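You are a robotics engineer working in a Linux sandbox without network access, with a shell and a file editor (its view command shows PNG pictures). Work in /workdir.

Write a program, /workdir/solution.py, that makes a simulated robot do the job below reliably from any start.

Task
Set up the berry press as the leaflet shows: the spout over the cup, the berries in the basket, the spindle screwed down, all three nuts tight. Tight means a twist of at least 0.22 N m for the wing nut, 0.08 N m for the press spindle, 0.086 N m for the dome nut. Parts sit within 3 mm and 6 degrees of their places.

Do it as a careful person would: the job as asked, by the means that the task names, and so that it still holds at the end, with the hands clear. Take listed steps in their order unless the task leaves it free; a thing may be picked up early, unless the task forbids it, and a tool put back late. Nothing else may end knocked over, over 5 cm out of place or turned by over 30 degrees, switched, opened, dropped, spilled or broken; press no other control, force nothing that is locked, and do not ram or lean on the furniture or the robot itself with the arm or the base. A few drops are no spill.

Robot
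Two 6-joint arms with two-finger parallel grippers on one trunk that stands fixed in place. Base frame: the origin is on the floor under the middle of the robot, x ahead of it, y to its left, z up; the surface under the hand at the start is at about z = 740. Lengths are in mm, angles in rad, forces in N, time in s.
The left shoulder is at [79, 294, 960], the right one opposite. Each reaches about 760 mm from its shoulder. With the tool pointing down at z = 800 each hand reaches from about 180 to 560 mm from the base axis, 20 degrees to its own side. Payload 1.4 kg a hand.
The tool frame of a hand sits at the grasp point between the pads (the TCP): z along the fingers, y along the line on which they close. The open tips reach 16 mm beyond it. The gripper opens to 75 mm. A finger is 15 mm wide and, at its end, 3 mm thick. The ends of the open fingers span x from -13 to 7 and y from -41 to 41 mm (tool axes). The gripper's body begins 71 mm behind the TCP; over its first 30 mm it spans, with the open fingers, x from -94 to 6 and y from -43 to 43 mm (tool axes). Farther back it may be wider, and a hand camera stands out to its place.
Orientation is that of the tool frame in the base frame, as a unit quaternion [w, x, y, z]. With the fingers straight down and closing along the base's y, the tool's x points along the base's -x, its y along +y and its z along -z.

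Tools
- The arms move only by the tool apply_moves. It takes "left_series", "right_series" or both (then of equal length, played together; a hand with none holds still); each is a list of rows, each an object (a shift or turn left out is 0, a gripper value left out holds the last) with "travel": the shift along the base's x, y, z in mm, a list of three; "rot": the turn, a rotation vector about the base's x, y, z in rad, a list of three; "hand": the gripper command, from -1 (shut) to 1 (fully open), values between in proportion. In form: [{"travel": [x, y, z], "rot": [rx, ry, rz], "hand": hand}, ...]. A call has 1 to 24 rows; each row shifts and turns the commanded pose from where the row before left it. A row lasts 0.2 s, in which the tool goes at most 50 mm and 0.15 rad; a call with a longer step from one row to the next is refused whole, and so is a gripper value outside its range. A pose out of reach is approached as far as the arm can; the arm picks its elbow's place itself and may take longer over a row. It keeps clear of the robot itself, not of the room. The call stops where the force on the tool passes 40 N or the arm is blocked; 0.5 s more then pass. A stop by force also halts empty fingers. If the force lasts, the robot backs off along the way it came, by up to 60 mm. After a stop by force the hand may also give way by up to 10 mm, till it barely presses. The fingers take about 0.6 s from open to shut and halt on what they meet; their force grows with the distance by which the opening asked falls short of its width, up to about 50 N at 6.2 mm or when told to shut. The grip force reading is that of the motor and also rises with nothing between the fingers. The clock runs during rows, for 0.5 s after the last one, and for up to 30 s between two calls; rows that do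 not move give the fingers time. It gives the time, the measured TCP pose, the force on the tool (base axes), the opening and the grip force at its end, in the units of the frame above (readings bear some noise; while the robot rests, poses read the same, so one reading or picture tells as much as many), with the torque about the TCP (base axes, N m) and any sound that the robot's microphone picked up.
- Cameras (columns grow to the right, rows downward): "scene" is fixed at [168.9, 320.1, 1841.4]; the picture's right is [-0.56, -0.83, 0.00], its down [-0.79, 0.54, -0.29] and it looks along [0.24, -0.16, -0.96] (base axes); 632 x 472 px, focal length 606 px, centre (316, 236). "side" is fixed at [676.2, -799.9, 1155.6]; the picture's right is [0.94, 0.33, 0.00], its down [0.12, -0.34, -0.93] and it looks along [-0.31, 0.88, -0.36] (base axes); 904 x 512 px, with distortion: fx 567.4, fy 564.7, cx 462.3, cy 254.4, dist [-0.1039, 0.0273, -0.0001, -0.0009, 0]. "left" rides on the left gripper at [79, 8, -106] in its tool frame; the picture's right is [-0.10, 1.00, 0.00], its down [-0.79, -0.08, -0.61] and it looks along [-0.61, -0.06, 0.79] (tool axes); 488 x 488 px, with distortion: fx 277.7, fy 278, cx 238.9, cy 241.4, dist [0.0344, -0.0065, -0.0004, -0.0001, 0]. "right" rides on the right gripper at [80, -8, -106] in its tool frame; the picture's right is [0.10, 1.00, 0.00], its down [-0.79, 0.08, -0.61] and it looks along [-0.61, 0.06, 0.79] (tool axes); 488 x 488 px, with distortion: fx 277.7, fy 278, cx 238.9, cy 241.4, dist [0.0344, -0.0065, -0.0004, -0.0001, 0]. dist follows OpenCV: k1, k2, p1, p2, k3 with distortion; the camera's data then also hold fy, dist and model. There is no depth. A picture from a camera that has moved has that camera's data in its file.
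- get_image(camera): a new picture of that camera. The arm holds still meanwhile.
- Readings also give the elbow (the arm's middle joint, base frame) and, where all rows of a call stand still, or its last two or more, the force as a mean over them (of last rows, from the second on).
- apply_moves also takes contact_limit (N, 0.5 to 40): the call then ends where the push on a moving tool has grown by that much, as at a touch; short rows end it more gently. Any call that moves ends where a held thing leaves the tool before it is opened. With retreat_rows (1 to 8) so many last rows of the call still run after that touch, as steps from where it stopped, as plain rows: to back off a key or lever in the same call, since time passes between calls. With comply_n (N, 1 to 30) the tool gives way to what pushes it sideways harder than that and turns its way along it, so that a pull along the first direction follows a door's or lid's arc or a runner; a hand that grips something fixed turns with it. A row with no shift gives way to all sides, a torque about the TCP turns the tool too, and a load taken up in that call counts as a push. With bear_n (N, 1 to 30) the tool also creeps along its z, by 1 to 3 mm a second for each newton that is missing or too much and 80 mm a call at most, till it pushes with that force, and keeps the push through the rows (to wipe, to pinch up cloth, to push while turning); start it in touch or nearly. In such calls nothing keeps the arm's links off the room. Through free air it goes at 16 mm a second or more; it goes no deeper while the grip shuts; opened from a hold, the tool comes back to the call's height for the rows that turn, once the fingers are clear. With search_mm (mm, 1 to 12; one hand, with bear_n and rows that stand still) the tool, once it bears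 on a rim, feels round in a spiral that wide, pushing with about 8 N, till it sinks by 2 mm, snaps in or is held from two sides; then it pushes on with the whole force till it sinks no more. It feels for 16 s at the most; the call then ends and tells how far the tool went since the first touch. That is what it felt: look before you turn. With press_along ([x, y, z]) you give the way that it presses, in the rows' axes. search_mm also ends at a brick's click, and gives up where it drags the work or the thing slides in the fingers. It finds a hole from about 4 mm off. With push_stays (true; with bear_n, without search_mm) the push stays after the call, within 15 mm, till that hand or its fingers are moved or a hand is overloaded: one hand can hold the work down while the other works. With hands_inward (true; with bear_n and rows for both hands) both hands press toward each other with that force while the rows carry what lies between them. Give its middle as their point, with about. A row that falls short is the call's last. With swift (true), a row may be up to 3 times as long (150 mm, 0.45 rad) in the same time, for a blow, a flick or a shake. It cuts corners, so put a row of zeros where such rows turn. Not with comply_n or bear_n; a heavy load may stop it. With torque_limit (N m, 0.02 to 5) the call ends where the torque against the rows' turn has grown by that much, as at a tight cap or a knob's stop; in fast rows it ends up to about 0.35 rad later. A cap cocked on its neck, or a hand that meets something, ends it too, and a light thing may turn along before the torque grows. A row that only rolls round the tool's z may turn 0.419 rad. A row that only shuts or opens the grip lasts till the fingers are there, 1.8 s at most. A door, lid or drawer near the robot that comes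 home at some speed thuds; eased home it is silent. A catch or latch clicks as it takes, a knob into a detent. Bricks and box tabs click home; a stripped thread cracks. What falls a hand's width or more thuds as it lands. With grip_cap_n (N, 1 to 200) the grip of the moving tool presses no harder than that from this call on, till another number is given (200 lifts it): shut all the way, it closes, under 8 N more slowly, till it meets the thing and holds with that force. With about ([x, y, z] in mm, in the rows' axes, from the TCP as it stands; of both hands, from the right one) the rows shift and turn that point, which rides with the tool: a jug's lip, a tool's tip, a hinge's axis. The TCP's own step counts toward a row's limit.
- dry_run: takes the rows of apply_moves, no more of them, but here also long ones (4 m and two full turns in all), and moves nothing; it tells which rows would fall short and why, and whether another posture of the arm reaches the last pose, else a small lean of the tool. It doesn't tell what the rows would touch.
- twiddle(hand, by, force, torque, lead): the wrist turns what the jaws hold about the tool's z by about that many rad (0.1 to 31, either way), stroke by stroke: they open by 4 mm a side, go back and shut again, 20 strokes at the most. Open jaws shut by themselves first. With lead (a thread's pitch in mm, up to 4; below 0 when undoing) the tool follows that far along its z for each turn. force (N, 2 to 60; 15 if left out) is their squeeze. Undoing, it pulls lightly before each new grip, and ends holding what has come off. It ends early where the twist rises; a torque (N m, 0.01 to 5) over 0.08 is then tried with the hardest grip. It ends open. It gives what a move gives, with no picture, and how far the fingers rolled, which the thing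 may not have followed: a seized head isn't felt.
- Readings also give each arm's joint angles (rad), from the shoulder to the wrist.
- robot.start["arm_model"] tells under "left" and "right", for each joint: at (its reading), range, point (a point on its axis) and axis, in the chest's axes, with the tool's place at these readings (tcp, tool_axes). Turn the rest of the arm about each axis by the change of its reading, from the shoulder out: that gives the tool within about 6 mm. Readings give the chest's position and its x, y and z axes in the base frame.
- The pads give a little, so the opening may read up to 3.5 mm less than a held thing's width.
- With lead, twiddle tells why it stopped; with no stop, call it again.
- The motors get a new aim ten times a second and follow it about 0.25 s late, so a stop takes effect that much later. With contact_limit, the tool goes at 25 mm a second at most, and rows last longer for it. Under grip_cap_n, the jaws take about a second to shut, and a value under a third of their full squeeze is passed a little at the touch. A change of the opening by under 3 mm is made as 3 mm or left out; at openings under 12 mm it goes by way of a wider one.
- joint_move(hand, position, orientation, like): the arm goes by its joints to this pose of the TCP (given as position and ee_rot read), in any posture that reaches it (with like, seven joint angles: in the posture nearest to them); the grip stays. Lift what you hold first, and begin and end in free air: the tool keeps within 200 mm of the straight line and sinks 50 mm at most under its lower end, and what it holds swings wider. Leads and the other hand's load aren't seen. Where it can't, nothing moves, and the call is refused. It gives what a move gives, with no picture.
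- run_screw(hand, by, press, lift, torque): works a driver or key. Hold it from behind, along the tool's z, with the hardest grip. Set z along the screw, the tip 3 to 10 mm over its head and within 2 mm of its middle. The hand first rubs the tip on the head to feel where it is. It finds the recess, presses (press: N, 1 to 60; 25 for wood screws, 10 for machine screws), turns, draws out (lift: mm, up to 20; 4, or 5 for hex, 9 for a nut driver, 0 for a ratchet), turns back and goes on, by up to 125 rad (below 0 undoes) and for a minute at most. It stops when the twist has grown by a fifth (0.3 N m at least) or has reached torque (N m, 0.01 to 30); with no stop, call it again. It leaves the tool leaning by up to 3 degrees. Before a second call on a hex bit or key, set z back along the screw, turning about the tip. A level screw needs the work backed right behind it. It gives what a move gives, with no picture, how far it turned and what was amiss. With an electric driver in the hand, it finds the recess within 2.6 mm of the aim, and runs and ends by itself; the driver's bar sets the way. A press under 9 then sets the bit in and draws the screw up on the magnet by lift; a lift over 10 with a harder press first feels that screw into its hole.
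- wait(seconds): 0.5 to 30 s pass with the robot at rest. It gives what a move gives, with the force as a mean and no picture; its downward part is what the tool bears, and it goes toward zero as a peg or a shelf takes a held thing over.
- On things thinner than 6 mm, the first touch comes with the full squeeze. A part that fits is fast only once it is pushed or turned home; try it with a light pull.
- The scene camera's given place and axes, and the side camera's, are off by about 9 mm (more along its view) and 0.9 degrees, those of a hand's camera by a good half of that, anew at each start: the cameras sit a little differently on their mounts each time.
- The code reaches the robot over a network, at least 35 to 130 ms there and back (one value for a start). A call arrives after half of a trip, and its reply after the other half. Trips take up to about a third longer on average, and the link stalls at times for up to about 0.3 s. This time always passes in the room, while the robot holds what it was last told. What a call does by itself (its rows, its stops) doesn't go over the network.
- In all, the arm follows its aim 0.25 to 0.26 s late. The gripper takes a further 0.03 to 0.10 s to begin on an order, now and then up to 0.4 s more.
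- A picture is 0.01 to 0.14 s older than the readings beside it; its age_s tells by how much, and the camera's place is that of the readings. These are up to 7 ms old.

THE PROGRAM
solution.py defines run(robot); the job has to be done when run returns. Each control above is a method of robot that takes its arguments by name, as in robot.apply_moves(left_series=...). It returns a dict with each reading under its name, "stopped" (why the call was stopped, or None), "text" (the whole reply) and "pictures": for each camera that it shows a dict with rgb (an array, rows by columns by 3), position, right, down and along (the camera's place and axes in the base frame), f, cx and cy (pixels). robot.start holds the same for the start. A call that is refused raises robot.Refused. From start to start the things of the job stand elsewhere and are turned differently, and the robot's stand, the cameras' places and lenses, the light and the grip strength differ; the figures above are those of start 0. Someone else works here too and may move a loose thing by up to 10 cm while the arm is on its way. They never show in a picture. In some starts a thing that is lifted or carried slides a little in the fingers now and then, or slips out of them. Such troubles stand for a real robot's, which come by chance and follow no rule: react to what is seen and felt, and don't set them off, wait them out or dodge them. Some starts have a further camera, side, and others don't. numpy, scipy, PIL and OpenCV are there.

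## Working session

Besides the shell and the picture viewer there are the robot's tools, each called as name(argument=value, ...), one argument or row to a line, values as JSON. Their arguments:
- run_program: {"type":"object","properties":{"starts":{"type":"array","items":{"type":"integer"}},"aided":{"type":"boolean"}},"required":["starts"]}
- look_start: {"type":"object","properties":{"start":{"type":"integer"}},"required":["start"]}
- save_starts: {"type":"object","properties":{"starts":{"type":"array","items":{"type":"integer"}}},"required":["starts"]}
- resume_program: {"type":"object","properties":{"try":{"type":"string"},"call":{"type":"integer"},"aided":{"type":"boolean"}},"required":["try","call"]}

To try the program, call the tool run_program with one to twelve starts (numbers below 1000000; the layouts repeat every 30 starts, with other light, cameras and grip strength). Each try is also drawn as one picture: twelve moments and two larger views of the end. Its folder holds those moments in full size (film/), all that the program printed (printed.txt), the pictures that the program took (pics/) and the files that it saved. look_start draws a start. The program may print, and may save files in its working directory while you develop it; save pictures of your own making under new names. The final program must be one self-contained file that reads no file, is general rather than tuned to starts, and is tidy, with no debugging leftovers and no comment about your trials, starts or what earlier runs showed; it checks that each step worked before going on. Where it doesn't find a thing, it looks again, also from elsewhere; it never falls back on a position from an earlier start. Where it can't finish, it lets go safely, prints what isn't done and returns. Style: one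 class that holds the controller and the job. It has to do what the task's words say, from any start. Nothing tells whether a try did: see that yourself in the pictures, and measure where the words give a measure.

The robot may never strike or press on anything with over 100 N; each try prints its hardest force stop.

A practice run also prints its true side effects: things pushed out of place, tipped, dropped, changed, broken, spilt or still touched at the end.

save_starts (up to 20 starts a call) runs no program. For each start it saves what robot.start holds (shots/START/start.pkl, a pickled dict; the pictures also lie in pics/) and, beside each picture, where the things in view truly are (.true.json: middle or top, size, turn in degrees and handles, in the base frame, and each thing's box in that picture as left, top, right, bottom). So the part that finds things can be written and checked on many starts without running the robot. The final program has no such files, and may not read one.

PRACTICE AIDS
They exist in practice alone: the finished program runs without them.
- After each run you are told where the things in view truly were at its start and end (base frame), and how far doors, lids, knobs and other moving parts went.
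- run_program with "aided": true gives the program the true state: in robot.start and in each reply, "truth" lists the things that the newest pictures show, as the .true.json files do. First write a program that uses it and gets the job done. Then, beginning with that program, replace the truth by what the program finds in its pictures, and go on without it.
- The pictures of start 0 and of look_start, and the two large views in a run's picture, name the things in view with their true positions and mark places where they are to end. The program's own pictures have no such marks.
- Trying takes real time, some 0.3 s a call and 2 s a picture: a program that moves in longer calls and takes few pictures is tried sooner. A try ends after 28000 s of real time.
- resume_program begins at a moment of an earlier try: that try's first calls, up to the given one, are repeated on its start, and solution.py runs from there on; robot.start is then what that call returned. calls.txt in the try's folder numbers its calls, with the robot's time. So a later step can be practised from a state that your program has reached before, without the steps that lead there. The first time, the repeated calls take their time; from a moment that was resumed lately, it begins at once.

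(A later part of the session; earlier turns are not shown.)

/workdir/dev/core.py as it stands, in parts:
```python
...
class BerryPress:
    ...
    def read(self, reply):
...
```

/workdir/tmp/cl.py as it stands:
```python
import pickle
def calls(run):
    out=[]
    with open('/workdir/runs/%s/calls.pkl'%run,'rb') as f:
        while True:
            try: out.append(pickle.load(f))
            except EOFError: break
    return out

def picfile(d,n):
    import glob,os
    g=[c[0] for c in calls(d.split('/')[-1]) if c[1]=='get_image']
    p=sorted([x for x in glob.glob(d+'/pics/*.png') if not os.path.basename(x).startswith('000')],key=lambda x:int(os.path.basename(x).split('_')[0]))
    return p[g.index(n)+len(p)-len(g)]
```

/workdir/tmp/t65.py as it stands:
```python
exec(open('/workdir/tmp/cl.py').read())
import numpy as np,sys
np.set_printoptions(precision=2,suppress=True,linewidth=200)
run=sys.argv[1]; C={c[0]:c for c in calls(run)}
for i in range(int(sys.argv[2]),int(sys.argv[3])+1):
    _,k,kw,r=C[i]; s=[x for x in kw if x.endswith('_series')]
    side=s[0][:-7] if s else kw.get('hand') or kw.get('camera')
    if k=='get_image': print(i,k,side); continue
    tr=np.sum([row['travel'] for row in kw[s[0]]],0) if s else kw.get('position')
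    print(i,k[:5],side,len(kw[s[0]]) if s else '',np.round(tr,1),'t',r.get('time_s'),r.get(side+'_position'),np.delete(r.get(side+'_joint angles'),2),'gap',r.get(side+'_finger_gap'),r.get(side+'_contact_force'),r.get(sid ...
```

```bash
cd /workdir && cat runs/051*/out.txt | cut -c1-200; tail -5 runs/051*/printed.txt
```

```text
204.9 [598.7, 143.4, 780.3] [0.199, 1.37, 0.0, 0.421, 1.126, 1.08, -0.949] [6.5, -1.0, -2.5] [333.1, 245.0, 1013.0] None
  PIC [573.8 262.1 837.3] 0.047 share 0.60 [ -7.45   2.68 -18.24   1.07   3.33   1.26] [ 0.2   1.37  0.43  1.12  1.08 -0.95]
207.8 [608.3, 141.3, 788.9] [0.199, 1.358, 0.0, 0.419, 1.096, 1.08, -0.949] [7.4, -1.2, -1.1] [332.8, 244.9, 1016.1] None
208.8 [608.2, 141.4, 789.0] [0.199, 1.358, 0.0, 0.419, 1.096, 1.08, -0.949] [7.3, -1.5, -0.3] [332.0, 245.0, 1015.9] None
209.9 [608.2, 141.4, 789.0] [0.199, 1.358, 0.0, 0.419, 1.096, 1.08, -0.949] [6.5, -0.4, -0.2] [332.0, 245.0, 1015.9] None
211.0 [608.2, 141.4, 789.1] [0.199, 1.356, 0.0, 0.419, 1.096, 1.08, -0.949] [6.1, -1.7, -0.3] [332.0, 245.0, 1015.9] None
  PIC [577.1 261.8 837.5] 0.045 share 0.56 [12.59 -3.36  0.34 -0.13 -0.49  1.94] [ 0.2   1.36  0.41  1.1   1.08 -0.95]
216.0 [608.1, 141.4, 789.3] [0.199, 1.356, 0.0, 0.421, 1.096, 1.08, -0.949] [6.8, -2.2, -1.5] [332.0, 245.0, 1015.9] None
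  PIC [577.  261.8 837.7] 0.052 share 0.56 [12.72 -3.45  0.3  -0.13 -0.53  1.95] [ 0.2   1.36  0.41  1.1   1.08 -0.95]
218.7 [617.8, 139.7, 818.3] [0.201, 1.218, 0.0, 0.599, 0.969, 1.084, -0.951] [-8.4, 1.1, 1.1] [321.9, 247.1, 1051.1] None
  PIC [581.7 261.  860.7] 0.042 share 0.58 [35.48 -8.99 27.24 -1.43 -5.29  1.45] [ 0.2   1.21  0.6   0.97  1.08 -0.95]
221.5 [597.7, 143.3, 802.0] [0.201, 1.201, 0.0, 0.682, 0.983, 1.084, -0.951] [-7.6, 1.5, -0.2] [320.9, 247.0, 1056.0] None
  PIC [566.3 263.5 850.1] 0.033 share 0.68 [ 4.26 -0.56 -0.38 -0.07  0.08  0.35] [ 0.2   1.2   0.68  0.98  1.08 -0.95]
224.2 [595.2, 143.6, 797.8] [0.201, 1.18, 0.0, 0.738, 0.946, 1.084, -0.951] [0.7, -0.3, 0.8] [319.1, 246.8, 1061.1] None
  PIC [563.8 264.  846.1] 0.04 share 0.70 [ 2.59 -0.1  -0.65 -0.07  0.17  0.23] [ 0.2   1.18  0.73  0.95  1.08 -0.95]
226.8 [592.5, 143.7, 797.5] [0.202, 1.138, 0.0, 0.824, 0.887, 1.084, -0.949] [4.0, 0.7, -0.4] [314.2, 247.9, 1070.8] None
  PIC [560.3 264.  844.7] 0.04 share 0.70 [ 1.13  0.27 -0.59 -0.04  0.18  0.12] [ 0.2   1.14  0.82  0.89  1.09 -0.95]
229.2 [581.0, 143.2, 793.9] [0.208, 1.096, 0.0, 0.92, 0.848, 1.084, -0.944] [3.7, -0.8, -0.8] [309.0, 247.9, 1080.9] None
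  PIC [549.9 263.3 841.7] 0.027 share 0.71 [ 1.04  0.44 -0.03 -0.09  0.09  0.08] [ 0.21  1.09  0.92  0.85  1.08 -0.95]
231.6 [564.3, 143.1, 792.8] [0.213, 1.016, 0.0, 1.079, 0.771, 1.084, -0.937] [5.4, -0.7, -0.6] [299.0, 248.0, 1098.9] None
  PIC [533.6 263.6 840.8] 0.034 share 0.66 [ 0.73 -0.4  -0.55 -0.15 -0.06  0.34] [ 0.21  1.02  1.08  0.77  1.08 -0.94]
234.3 [579.4, 140.9, 807.7] [0.211, 1.052, 0.0, 0.949, 0.843, 1.084, -0.937] [-5.4, 1.0, 0.2] [304.0, 248.1, 1091.1] None
  PIC [547.6 261.1 854.8] 0.028 share 0.70 [ 1.5   1.56 -0.9  -0.04  0.28  0.18] [ 0.21  1.05  0.95  0.84  1.08 -0.94]
237.1 [584.8, 140.8, 803.3] [0.209, 1.108, 0.0, 0.859, 0.894, 1.084, -0.937] [-5.1, 1.4, 0.0] [310.8, 247.2, 1078.0] None
  PIC [553.1 261.  851.4] 0.028 share 0.71 [ 2.74  2.41 -0.58 -0.18  0.29  0.2 ] [ 0.21  1.11  0.86  0.9   1.08 -0.94]
239.9 [596.6, 139.2, 806.9] [0.208, 1.171, 0.0, 0.721, 0.956, 1.084, -0.939] [-1.6, -0.6, 1.2] [317.9, 245.9, 1062.9] None
  PIC [564.9 259.4 854.4] 0.025 share 0.71 [ 3.99  2.97 -0.72 -0.17  0.19  0.31] [ 0.21  1.17  0.72  0.96  1.08 -0.94]
242.7 [596.0, 139.5, 802.4] [0.208, 1.196, 0.0, 0.689, 0.977, 1.084, -0.939] [-5.5, -0.2, -0.3] [320.0, 245.1, 1057.0] None
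  PIC [564.6 259.8 850.7] 0.049 share 0.69 [ 5.22  2.15 -0.57 -0.07  0.03  0.5 ] [ 0.21  1.2   0.69  0.98  1.09 -0.94]
245.5 [602.4, 139.1, 805.1] [0.206, 1.237, 0.0, 0.599, 1.021, 1.084, -0.941] [-2.4, 0.5, 0.5] [324.0, 245.0, 1047.0] None
  PIC [570.5 259.3 852.8] 0.053 share 0.67 [ 6.4   1.59 -0.36 -0.17  0.04  0.63] [ 0.21  1.24  0.6   1.02  1.08 -0.94]
248.3 [605.2, 139.0, 800.1] [0.206, 1.309, 0.0, 0.475, 1.084, 1.084, -0.942] [5.3, -2.1, 0.5] [328.9, 244.0, 1029.1] None
  PIC [573.5 259.1 848.1] 0.026 share 0.64 [ 4.18  1.94 -4.04  0.46  0.73  1.2 ] [ 0.21  1.31  0.48  1.08  1.08 -0.94]
```

```bash
cd /workdir && awk '/CHECKPOINT plate_done/{f=1} f' runs/050_start114/out.txt | grep -vE "^   (find|see|stroke|regrip|land|draw)|^      step" | cut -c1-170 | awk 'NR<60 || NR>150' | head -150; python3 tmp/t65.py 050_start114 962 976 | cut -c1-200
```

```text
CHECKPOINT plate_done call 229 t 508.6
cpu 162
PULLS [565.14  57.21  -3.11] [('right', 80.0, 96, np.float64(80.0)), ('left', 80.0, 120, np.float64(220.0))] []
   vantage 342 342 [0. 0. 0.]
PULLS [543.83  99.32  -3.53] [('left', 80.0, 108, np.float64(240.0))] []
   vantage 329 329 [0. 0. 0.]
   hunt 0.58 0.61
PULLS [478.52 190.97  -4.11] [('left', 80.0, 120, np.float64(100.0))] []
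   vantage 389 389 [0. 0. 0.]
PLAN yoke right [500.  60. 740.] lean 40 40 [ 0.7   0.93  1.42  0.07  1.43 -0.17] 620.5
   pinpoint [(8.6, array([-3.46, -0.99, -0.  ])), (6.6, array([-3.46, -0.98,  0.  ])), (-9.3, array([-4.63, -0.63,  1.04]))]
   touch [-0.33  0.06  0.33]
   at grasp [ 1.36  0.66  0.25 -0.14 -0.33  0.02]
   gap 23.0 [ 2.08  0.41  1.51 -0.28 -0.45 -0.02] [ 1.2  0.  -0.6]
   put [ 3.44  2.72  2.76  0.79 -0.8  -0.07] [-4.1 -3.4 -2.2]
PLAN yoke left last lean 15 15 [ 0.05  0.34  1.73  1.03  1.34 -1.09] 651.2
   pinpoint [(6.4, array([ 0.79, -3.56,  0.  ])), (4.4, array([ 0.81, -3.55,  0.  ])), (-10.4, array([ 5.95, -4.57,  1.56]))]
   touch [-4.03  0.42  5.74]
   at grasp [-0.21  0.52  0.05  0.02 -0.13 -0.09]
   gap 24.0 [-0.09 -0.78  0.83 -0.3  -0.23 -0.26] [ 1.5 -0.7  0.7]
   vantage 67 192 [-30.31  17.5    0.  ]
   SLID [ 1.22 -3.14 -5.07 -0.02 -0.43 -0.14]
   line up [ 4.15  1.64  4.33 -0.38  0.36 -0.22]
   line up [ 1.91  1.46  0.05 -0.13 -0.31 -0.  ]
   sink 1.2484067486352615 [ 3.   0.7 -0.8]
   sink 0.27652819367585835 [ 4.1  1.1 -1.7]
   work in 0 0 [-2.23  1.23 21.76] [-1.66 -0.82  0.28 -0.24  2.25 -0.52] entry 27.900000000000006 [ 4.1  1.1 -1.7]
   hunt 0.55 0.46
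   hunt 0.60 0.65
   SEAT yoke [   0.43    1.33    0.04    0.83    0.   -179.9 ]
CHECKPOINT yoke_done call 343 t 706.4
cpu 185
PLAN wing 1 right last lean 48 48 [ 0.91  0.91  0.87  0.5   1.37 -0.17] 706.4
   pinpoint [(8.1, array([ 0.64, -0.1 , -0.02])), (6.0, array([ 0.58, -0.08, -0.02])), (-4.3, array([-0.75,  0.03, -1.41]))]
   touch [-2.32  0.3   1.73]
   at grasp [-0.49  0.23  0.8   0.33 -0.71  0.03]
   gap 16.6 [-0.68 -0.    1.87 -0.05 -0.76  0.  ] [ 0.3  1.  -0.2]
   vantage 475 475 [0. 0. 0.]
   line up [-2.63 -1.71  4.67  1.47 -0.36  0.66]
   work in 0 0 [ 2.25  0.83 12.12] [-0.06  1.55  6.92  0.03 -0.12  0.34] entry 12.4 [-2.2 -2.5  0.8]
   pull 4.4 0.47
SCREW wing 1 left lean -15 -164.1017540189146 55.89824598108541
   vantage 630 630 [0. 0. 0.]
   !! call 401 apply_moves stopped: stopped in row 16 (left hand): the torque grew by the amount asked; the commanded pose is now the measured one
   !! call 411 apply_moves stopped: stopped in row 15 (left hand): the torque grew by the amount asked; the commanded pose is now the measured one
   !! call 443 apply_moves stopped: stopped in row 13 (left hand): the torque grew by the amount asked; the commanded pose is now the measured one
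Trouble: the fingers missed the wing 1
   SEAT wing 1 [ -0.64   0.3   -0.34   0.59   0.   140.72]
SCREW wing 1 left lean -15 -19.040233268359064 205.95976673164094
   vantage 452 452 [0. 0. 0.]
   !! call 466 apply_moves stopped: stopped in row 3 (left hand): the torque grew by the amount asked; the commanded pose is now the measured one
   !! call 471 apply_moves stopped: stopped in row 3 (left hand): the torque grew by the amount asked; the commanded pose is now the measured one
   count 0.0
   SEAT wing 1 [ -0.58  -0.09  -0.8    0.27   0.   -94.08]
CHECKPOINT wing 1_done call 481 t 948.0
cpu 190
PLAN wing 2 left last lean 15 15 [-0.15  0.16  1.86  0.94  1.64  0.24] 948.0
   pinpoint [(4.3, array([ 4.73, -3.46, -0.01])), (2.2, array([ 3.89, -2.8 , -0.01])), (-3.1, array([ 2.08, -1.26, -0.88]))]
   touch [-2.62  1.98  4.85]
   !! call 843 apply_moves stopped: stopped in row 20 (left hand): the torque grew by the amount asked; the commanded pose is now the measured one
   !! call 853 apply_moves stopped: stopped in row 19 (left hand): the torque grew by the amount asked; the commanded pose is now the measured one
   !! call 857 apply_moves stopped: stopped in row 3 (left hand): the torque grew by the amount asked; the commanded pose is now the measured one
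Trouble: the fingers missed the dome
   SEAT dome [  0.13   0.03   1.81   0.15   0.   131.97]
SCREW dome left lean -10 -4.971693027121911 225.02830697287808
   vantage 308 308 [0. 0. 0.]
Trouble: the fingers missed the dome
   SEAT dome [ -0.47   0.11   1.88   0.36   0.   131.96]
SCREW dome left lean -10 -5.088538663841744 224.91146133615825
   vantage 315 315 [0. 0. 0.]
Trouble: the fingers missed the dome
   SEAT dome [ -0.78   0.01   1.19   0.19   0.   126.88]
SCREW dome left lean -15 9.937591512009137 219.93759151200913
   vantage 291 291 [0. 0. 0.]
Trouble: the fingers missed the dome
   SEAT dome [ -0.13  -0.     0.87   0.18   0.   136.81]
SCREW dome left lean -15 0.08207094246579202 210.0820709424658
   vantage 289 289 [0. 0. 0.]
Trouble: the fingers missed the dome
   SEAT dome [ -0.06  -0.07   0.69   0.18   0.   136.81]
SCREW dome left lean -15 0.08397220442346137 210.08397220442347
   vantage 289 289 [0. 0. 0.]
Trouble: the fingers missed the dome
   SEAT dome [ -0.03  -0.14   0.28   0.14   0.   136.82]
SCREW dome left lean -15 0.07759152433371216 210.0775915243337
   vantage 289 289 [0. 0. 0.]
Trouble: the fingers missed the dome
Not done: dome (8 tries failed).
   fell short [ 14.98  -0.46 -35.12  -3.94  -0.78  -0.33] [-0.89 -0.04  1.97  1.23  1.52 -0.02]
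   fell short [ 11.75  -0.67 -36.86  -3.83  -0.1   -0.39] [-0.9  -0.04  1.98  1.23  1.53 -0.03]
   fell short [ 11.43  -0.65 -36.53  -3.78  -0.2   -0.29] [-0.9  -0.04  1.99  1.23  1.53 -0.03]
Trouble: the left arm fell short
END t 1777.4 cpu 222.338117536 calls 976
962 apply left 5 [-0.  -1.8 -5.4] t 1759.1 [402.1, 278.1, 961.5] [0.07 0.36 1.46 1.46 1.82 1.82] gap 32.6 [2.7, -0.8, 6.5] [-0.01, 0.12, 0.01] 
963 apply left 2 [0.9 1.5 9.3] t 1760.3 [400.8, 278.9, 962.8] [0.06 0.36 1.45 1.47 1.83 1.82] gap 24.6 [-0.1, 0.5, 1.1] [0.01, 0.12, 0.0] 
964 apply left 13 [-219.5  181.4   26.6] t 1763.6 [196.7, 459.1, 953.6] [-0.9  -0.04  1.98  1.23  1.52 -0.02] gap 17.0 [5.3, 0.8, -27.5] [-0.35, 0.02, 0.05] 
965 joint left  [196.7 459.1 953.6] t 1764.4 [195.9, 460.3, 950.3] [-0.9  -0.03  1.98  1.22  1.52 -0.03] gap 17.3 [-1.7, 0.6, -3.4] [-0.2, -0.27, -0.02] 
966 apply left 4 [-15.6   1.8  38.2] t 1765.8 [193.5, 458.7, 952.0] [-0.9  -0.04  1.98  1.23  1.53 -0.03] gap 17.3 [2.1, -0.2, -28.9] [-0.35, -0.08, -0.09] 
967 joint left  [193.5 458.7 952. ] t 1766.7 [195.4, 460.1, 950.2] [-0.9  -0.04  1.98  1.22  1.52 -0.04] gap 17.3 [-2.9, 0.9, -2.9] [-0.24, -0.4, -0.03] 
968 apply left 4 [-12.2   2.1  39.8] t 1768.1 [193.2, 458.7, 952.3] [-0.9  -0.04  1.99  1.23  1.53 -0.03] gap 17.3 [3.2, -2.5, -30.0] [-0.28, -0.05, -0.09] 
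969 joint left  [193.2 458.7 952.3] t 1769.0 [195.7, 460.3, 950.0] [-0.9  -0.04  1.99  1.22  1.52 -0.04] gap 17.3 [-0.5, 0.9, -2.4] [-0.19, -0.31, 0.01] 
970 joint left  [195.7 460.3 950. ] t 1769.7 [195.9, 460.5, 949.8] [-0.9  -0.04  1.99  1.22  1.52 -0.04] gap 17.3 [-2.1, -0.4, -2.3] [-0.17, -0.26, -0.01] 
971 apply left 2 [ 0.2  0.2 -0.2] t 1770.9 [195.6, 460.6, 949.8] [-0.9  -0.04  1.99  1.22  1.52 -0.04] gap 33.3 [-0.8, 0.3, -0.8] [-0.03, -0.02, -0.02] 
972 apply left 5 [ 0.4  0.9 33.7] t 1772.4 [195.4, 460.3, 979.4] [-0.9  -0.04  1.88  1.34  1.52 -0.04] gap 33.3 [0.6, 0.9, -1.1] [0.04, -0.01, -0.03] 
973 joint right  [ 210.1 -469.7 1023.8] t 1773.2 [210.1, -469.7, 1023.8] [-0.82 -0.1   1.73  1.39  1.62  0.06] gap 73.3 [-0.6, 1.3, -0.9] [-0.02, -0.02, 0.01] 
974 apply right 2 [0. 0. 0.] t 1774.1 [210.1, -469.7, 1023.8] [-0.82 -0.1   1.73  1.39  1.62  0.06] gap 73.3 [-0.5, 0.8, -0.7] [-0.01, 0.0, -0.02] 
975 apply right 4 [ 0.3 -0.4 21.7] t 1775.5 [210.4, -469.0, 1044.4] [-0.82 -0.08  1.63  1.48  1.62  0.06] gap 73.3 [-2.4, 1.3, -3.3] [-0.03, -0.01, -0.01] 
976 apply right 6 [  1.2  -0.1 -51. ] t 1777.4 [212.0, -470.8, 997.7] [-0.82 -0.12  1.85  1.28  1.62  0.06] gap 73.3 [1.9, -1.8, 0.5] [0.0, 0.0, -0.02] 
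```

```bash
cd /workdir && cat > tmp/t71.py <<'EOF'
import glob,re,numpy as np
for d in sorted(glob.glob('/workdir/runs/04[89]_*')+glob.glob('/workdir/runs/050_*')):
    L=open(d+'/out.txt').read().split('\n'); m=[float(l.split()[1]) for l in L if l.startswith('mount')]
    side=None; t={'left':[],'right':[]}
    for l in L:
        if l.startswith(('PLAN','ASIDE')): side='left' if ' left ' in l else 'right'
        if l.startswith('   touch'): t[side].append(float(l.strip(']').split()[-1].strip('[')))
    print(d[-12:],' | '.join('%.2f med %.1f %s'%(m[i],np.median(t[s]) if t[s] else 0,np.round(t[s],1).tolist()) for i,s in enumerate(t)))
EOF
python3 tmp/t71.py; grep -E "regrip|gap " runs/050_start114/out.txt | awk '{printf "%s ", $2} END{print ""}'
```

```text
048_start100 0.97 med 0.0 [] | 0.95 med 0.6 [0.1, 0.2, 3.9, 1.4, 0.6]
048_start101 0.96 med -1.0 [-1.0] | 0.77 med 1.2 [2.3, 0.1]
/048_start84 0.97 med 0.2 [0.7, 0.2, 0.2] | 0.94 med 0.9 [1.0]
/048_start85 0.90 med 0.3 [-0.0, 0.7, 1.0, -0.9] | 0.96 med 0.0 []
/048_start86 0.96 med -0.4 [0.4, -0.4, -0.7] | 0.92 med 0.0 []
/048_start87 0.97 med 1.5 [1.5] | 0.88 med 0.2 [-0.2, 0.6]
/048_start88 0.98 med 0.6 [0.6] | 0.94 med -0.3 [-0.1, -0.6]
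/048_start89 0.96 med -0.1 [1.4, -0.2, -0.1] | 0.96 med 0.1 [-0.2, 0.4]
/048_start91 0.97 med -0.6 [4.5, -0.8, -1.0, -0.5] | 0.96 med 0.0 []
/048_start95 0.88 med 3.8 [3.8] | 0.96 med 0.9 [2.5, -0.7]
/048_start97 0.97 med 0.6 [0.6, 0.6] | 0.93 med 0.3 [0.3]
/048_start99 0.98 med -0.6 [0.1, -1.3] | 0.95 med -0.7 [-0.3, -1.0]
049_start102 0.97 med 1.8 [2.2, -0.3, 0.0, 2.6, 3.2, -0.6, 1.8, 0.3, 3.6] | 0.96 med 0.8 [0.1, 0.6, 1.0, 1.0]
049_start103 0.97 med 1.6 [-0.1, 1.1, 2.1, 4.3] | 0.89 med 0.1 [-0.8, -0.2, 3.0, 4.4, 0.1]
049_start104 0.94 med 0.9 [0.9, 0.1, 0.9, 4.7] | 0.97 med 1.7 [1.7]
049_start105 0.96 med 0.6 [0.9, 0.1, 0.6] | 0.78 med -0.5 [-0.4, -1.0, 0.7, 1.6, -0.5, -2.2]
049_start106 0.96 med 1.0 [0.6, 1.4] | 0.97 med -0.4 [-1.8, 0.2, -0.4, 3.4, -1.0, -0.4]
049_start107 0.97 med 0.6 [1.1, 0.0] | 0.95 med 0.9 [0.1, 0.2, 1.0, -1.6, 0.7, 3.8, 1.2, 2.3]
049_start108 0.89 med 0.1 [0.1, 0.2] | 0.90 med -0.2 [-0.0, -0.3]
049_start109 0.92 med 1.5 [1.2, 1.5, 3.8] | 0.95 med 0.8 [-0.4, 0.9, 1.9, 0.2, 0.8]
049_start110 0.97 med 0.3 [-1.0, -0.3, -0.5, 2.1, 0.3, 1.0, 3.9] | 0.95 med 0.1 [-0.8, 0.2, -0.2, 0.0, 0.4, -0.6, 0.2]
049_start111 0.94 med -0.1 [-0.8, 0.7, -0.2, -0.1, 2.1] | 0.95 med 0.5 [-0.4, 1.4]
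049_start112 0.96 med 0.0 [] | 0.96 med 0.1 [-0.1, 4.8, -0.5, -2.4, -1.3, 0.2, 1.3, 0.8, -0.1, 1.1]
049_start113 0.97 med 0.4 [0.3, 0.5, -0.8, 1.6] | 0.93 med 0.5 [-0.8, 0.9, 0.4, 0.4, 4.8, -0.2]
050_start114 0.82 med 5.7 [4.4, 4.4, 5.2, 6.0, 5.7, 4.8, 7.0, 6.2, 7.0] | 0.79 med 1.0 [0.3, 1.7, 1.0]
050_start115 0.96 med 0.0 [] | 0.96 med 0.0 []
050_start116 0.96 med 0.9 [0.9, 0.2, 0.2, 2.5, 3.5, 0.6, 1.4] | 0.92 med -1.0 [1.1, -2.5, -1.0]
050_start117 0.97 med 1.6 [1.6, 0.4, 4.0, 2.2, 1.3] | 0.95 med 0.5 [-0.3, 0.5, 3.3]
050_start118 0.97 med 0.4 [0.4] | 0.95 med -0.0 [-0.4, -0.8, 0.3, -0.1, 0.0, 1.5, -0.8, 0.6]
050_start119 0.96 med 1.9 [1.1, -0.2, 1.9, 2.4, 3.1] | 0.96 med -0.6 [-0.4, -0.2, -2.4, -1.6, -0.6]
050_start120 0.93 med 0.6 [-0.1, -0.9, 0.6, 2.2, 2.1] | 0.97 med -0.5 [-0.5, -0.1, -5.7, -0.5, -0.1]
050_start121 0.93 med 2.0 [4.8, -0.8, -0.2, 2.0, 1.2, 2.4, 3.0, 0.3, 2.2] | 0.96 med 0.0 []
050_start122 0.96 med 1.7 [1.7, 4.1, 1.3] | 0.96 med 0.3 [-0.0, -0.4, 0.5, 0.6, 4.3, 0.1]
050_start123 0.97 med -0.7 [-0.7, 3.4, -0.9] | 0.96 med -0.5 [-0.5, -1.5, -3.2, 1.0, 0.6]
050_start124 0.98 med 2.1 [-0.1, 0.7, -0.5, 3.5, 4.8, 4.2] | 0.94 med -0.2 [-0.2, 2.3, -3.0]
050_start125 0.94 med 3.8 [3.8] | 0.96 med 1.4 [2.1, -0.6, -2.9, -7.0, 1.6, 0.7, 1.4, 1.0, 1.4, 0.7, 1.7, 0.8, 1.7, 1.0, 1.8, 1.2, 1.9, 1.2, 2.0, 1.1, 1.9, 1.3, 1.8, 0.7, 1.7, 1.2, 2.0, 0.8, 1.8, 1.2, 2.0, 1.4, 1.8, 1.0, 2.0, 1.1, 1.9, 1.0, 1.9, 1.4, 2.1, 0.9, 1.9, 1.3, 2.0, 1.1, 2.1, 1.0, 2.0, 1.1, 1.6, 1.2, 1.9, 1.2, 1.9, 1.2, 1.9, 1.0, 2.0, 1.1, 2.2, 0.9, 2.0, 0.9, 2.1, 0.9, 2.3, 1.2, 2.2, 1.2, 2.2, 1.2, 2.3, 1.1, 2.0]
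44.8 44.2 5.1 50.6 59.5 47.4 0.0 0.0 20.8 23.0 24.0 16.6 17.0 17.0 16.6 16.6 17.0 17.0 16.6 16.6 16.6 16.3 15.7 15.7 3.2 16.6 16.6 16.0 16.0 16.0 16.0 15.7 15.7 15.7 15.7 15.7 16.0 15.7 15.7 25.0 15.7 24.6 24.3 24.6 24.6 24.6 24.3 24.6 24.6 27.2 17.3 17.9 17.0 17.6 17.3 24.6 17.9 17.9 17.6 24.6 26.2 17.3 25.0 17.0 24.6 24.6 24.6 24.6 
```

```bash
cd /workdir && wc -l src/*.py
```

```text
   244 src/p1_geometry.py
   207 src/p2_models.py
   315 src/p3_vision.py
   155 src/p4_arm.py
   317 src/p5_control.py
   244 src/p6_plan.py
   310 src/p7_handle.py
   116 src/p8_screw.py
   136 src/p9_drag.py
   186 src/pa_survey.py
   122 src/pb_job.py
  2352 total
```

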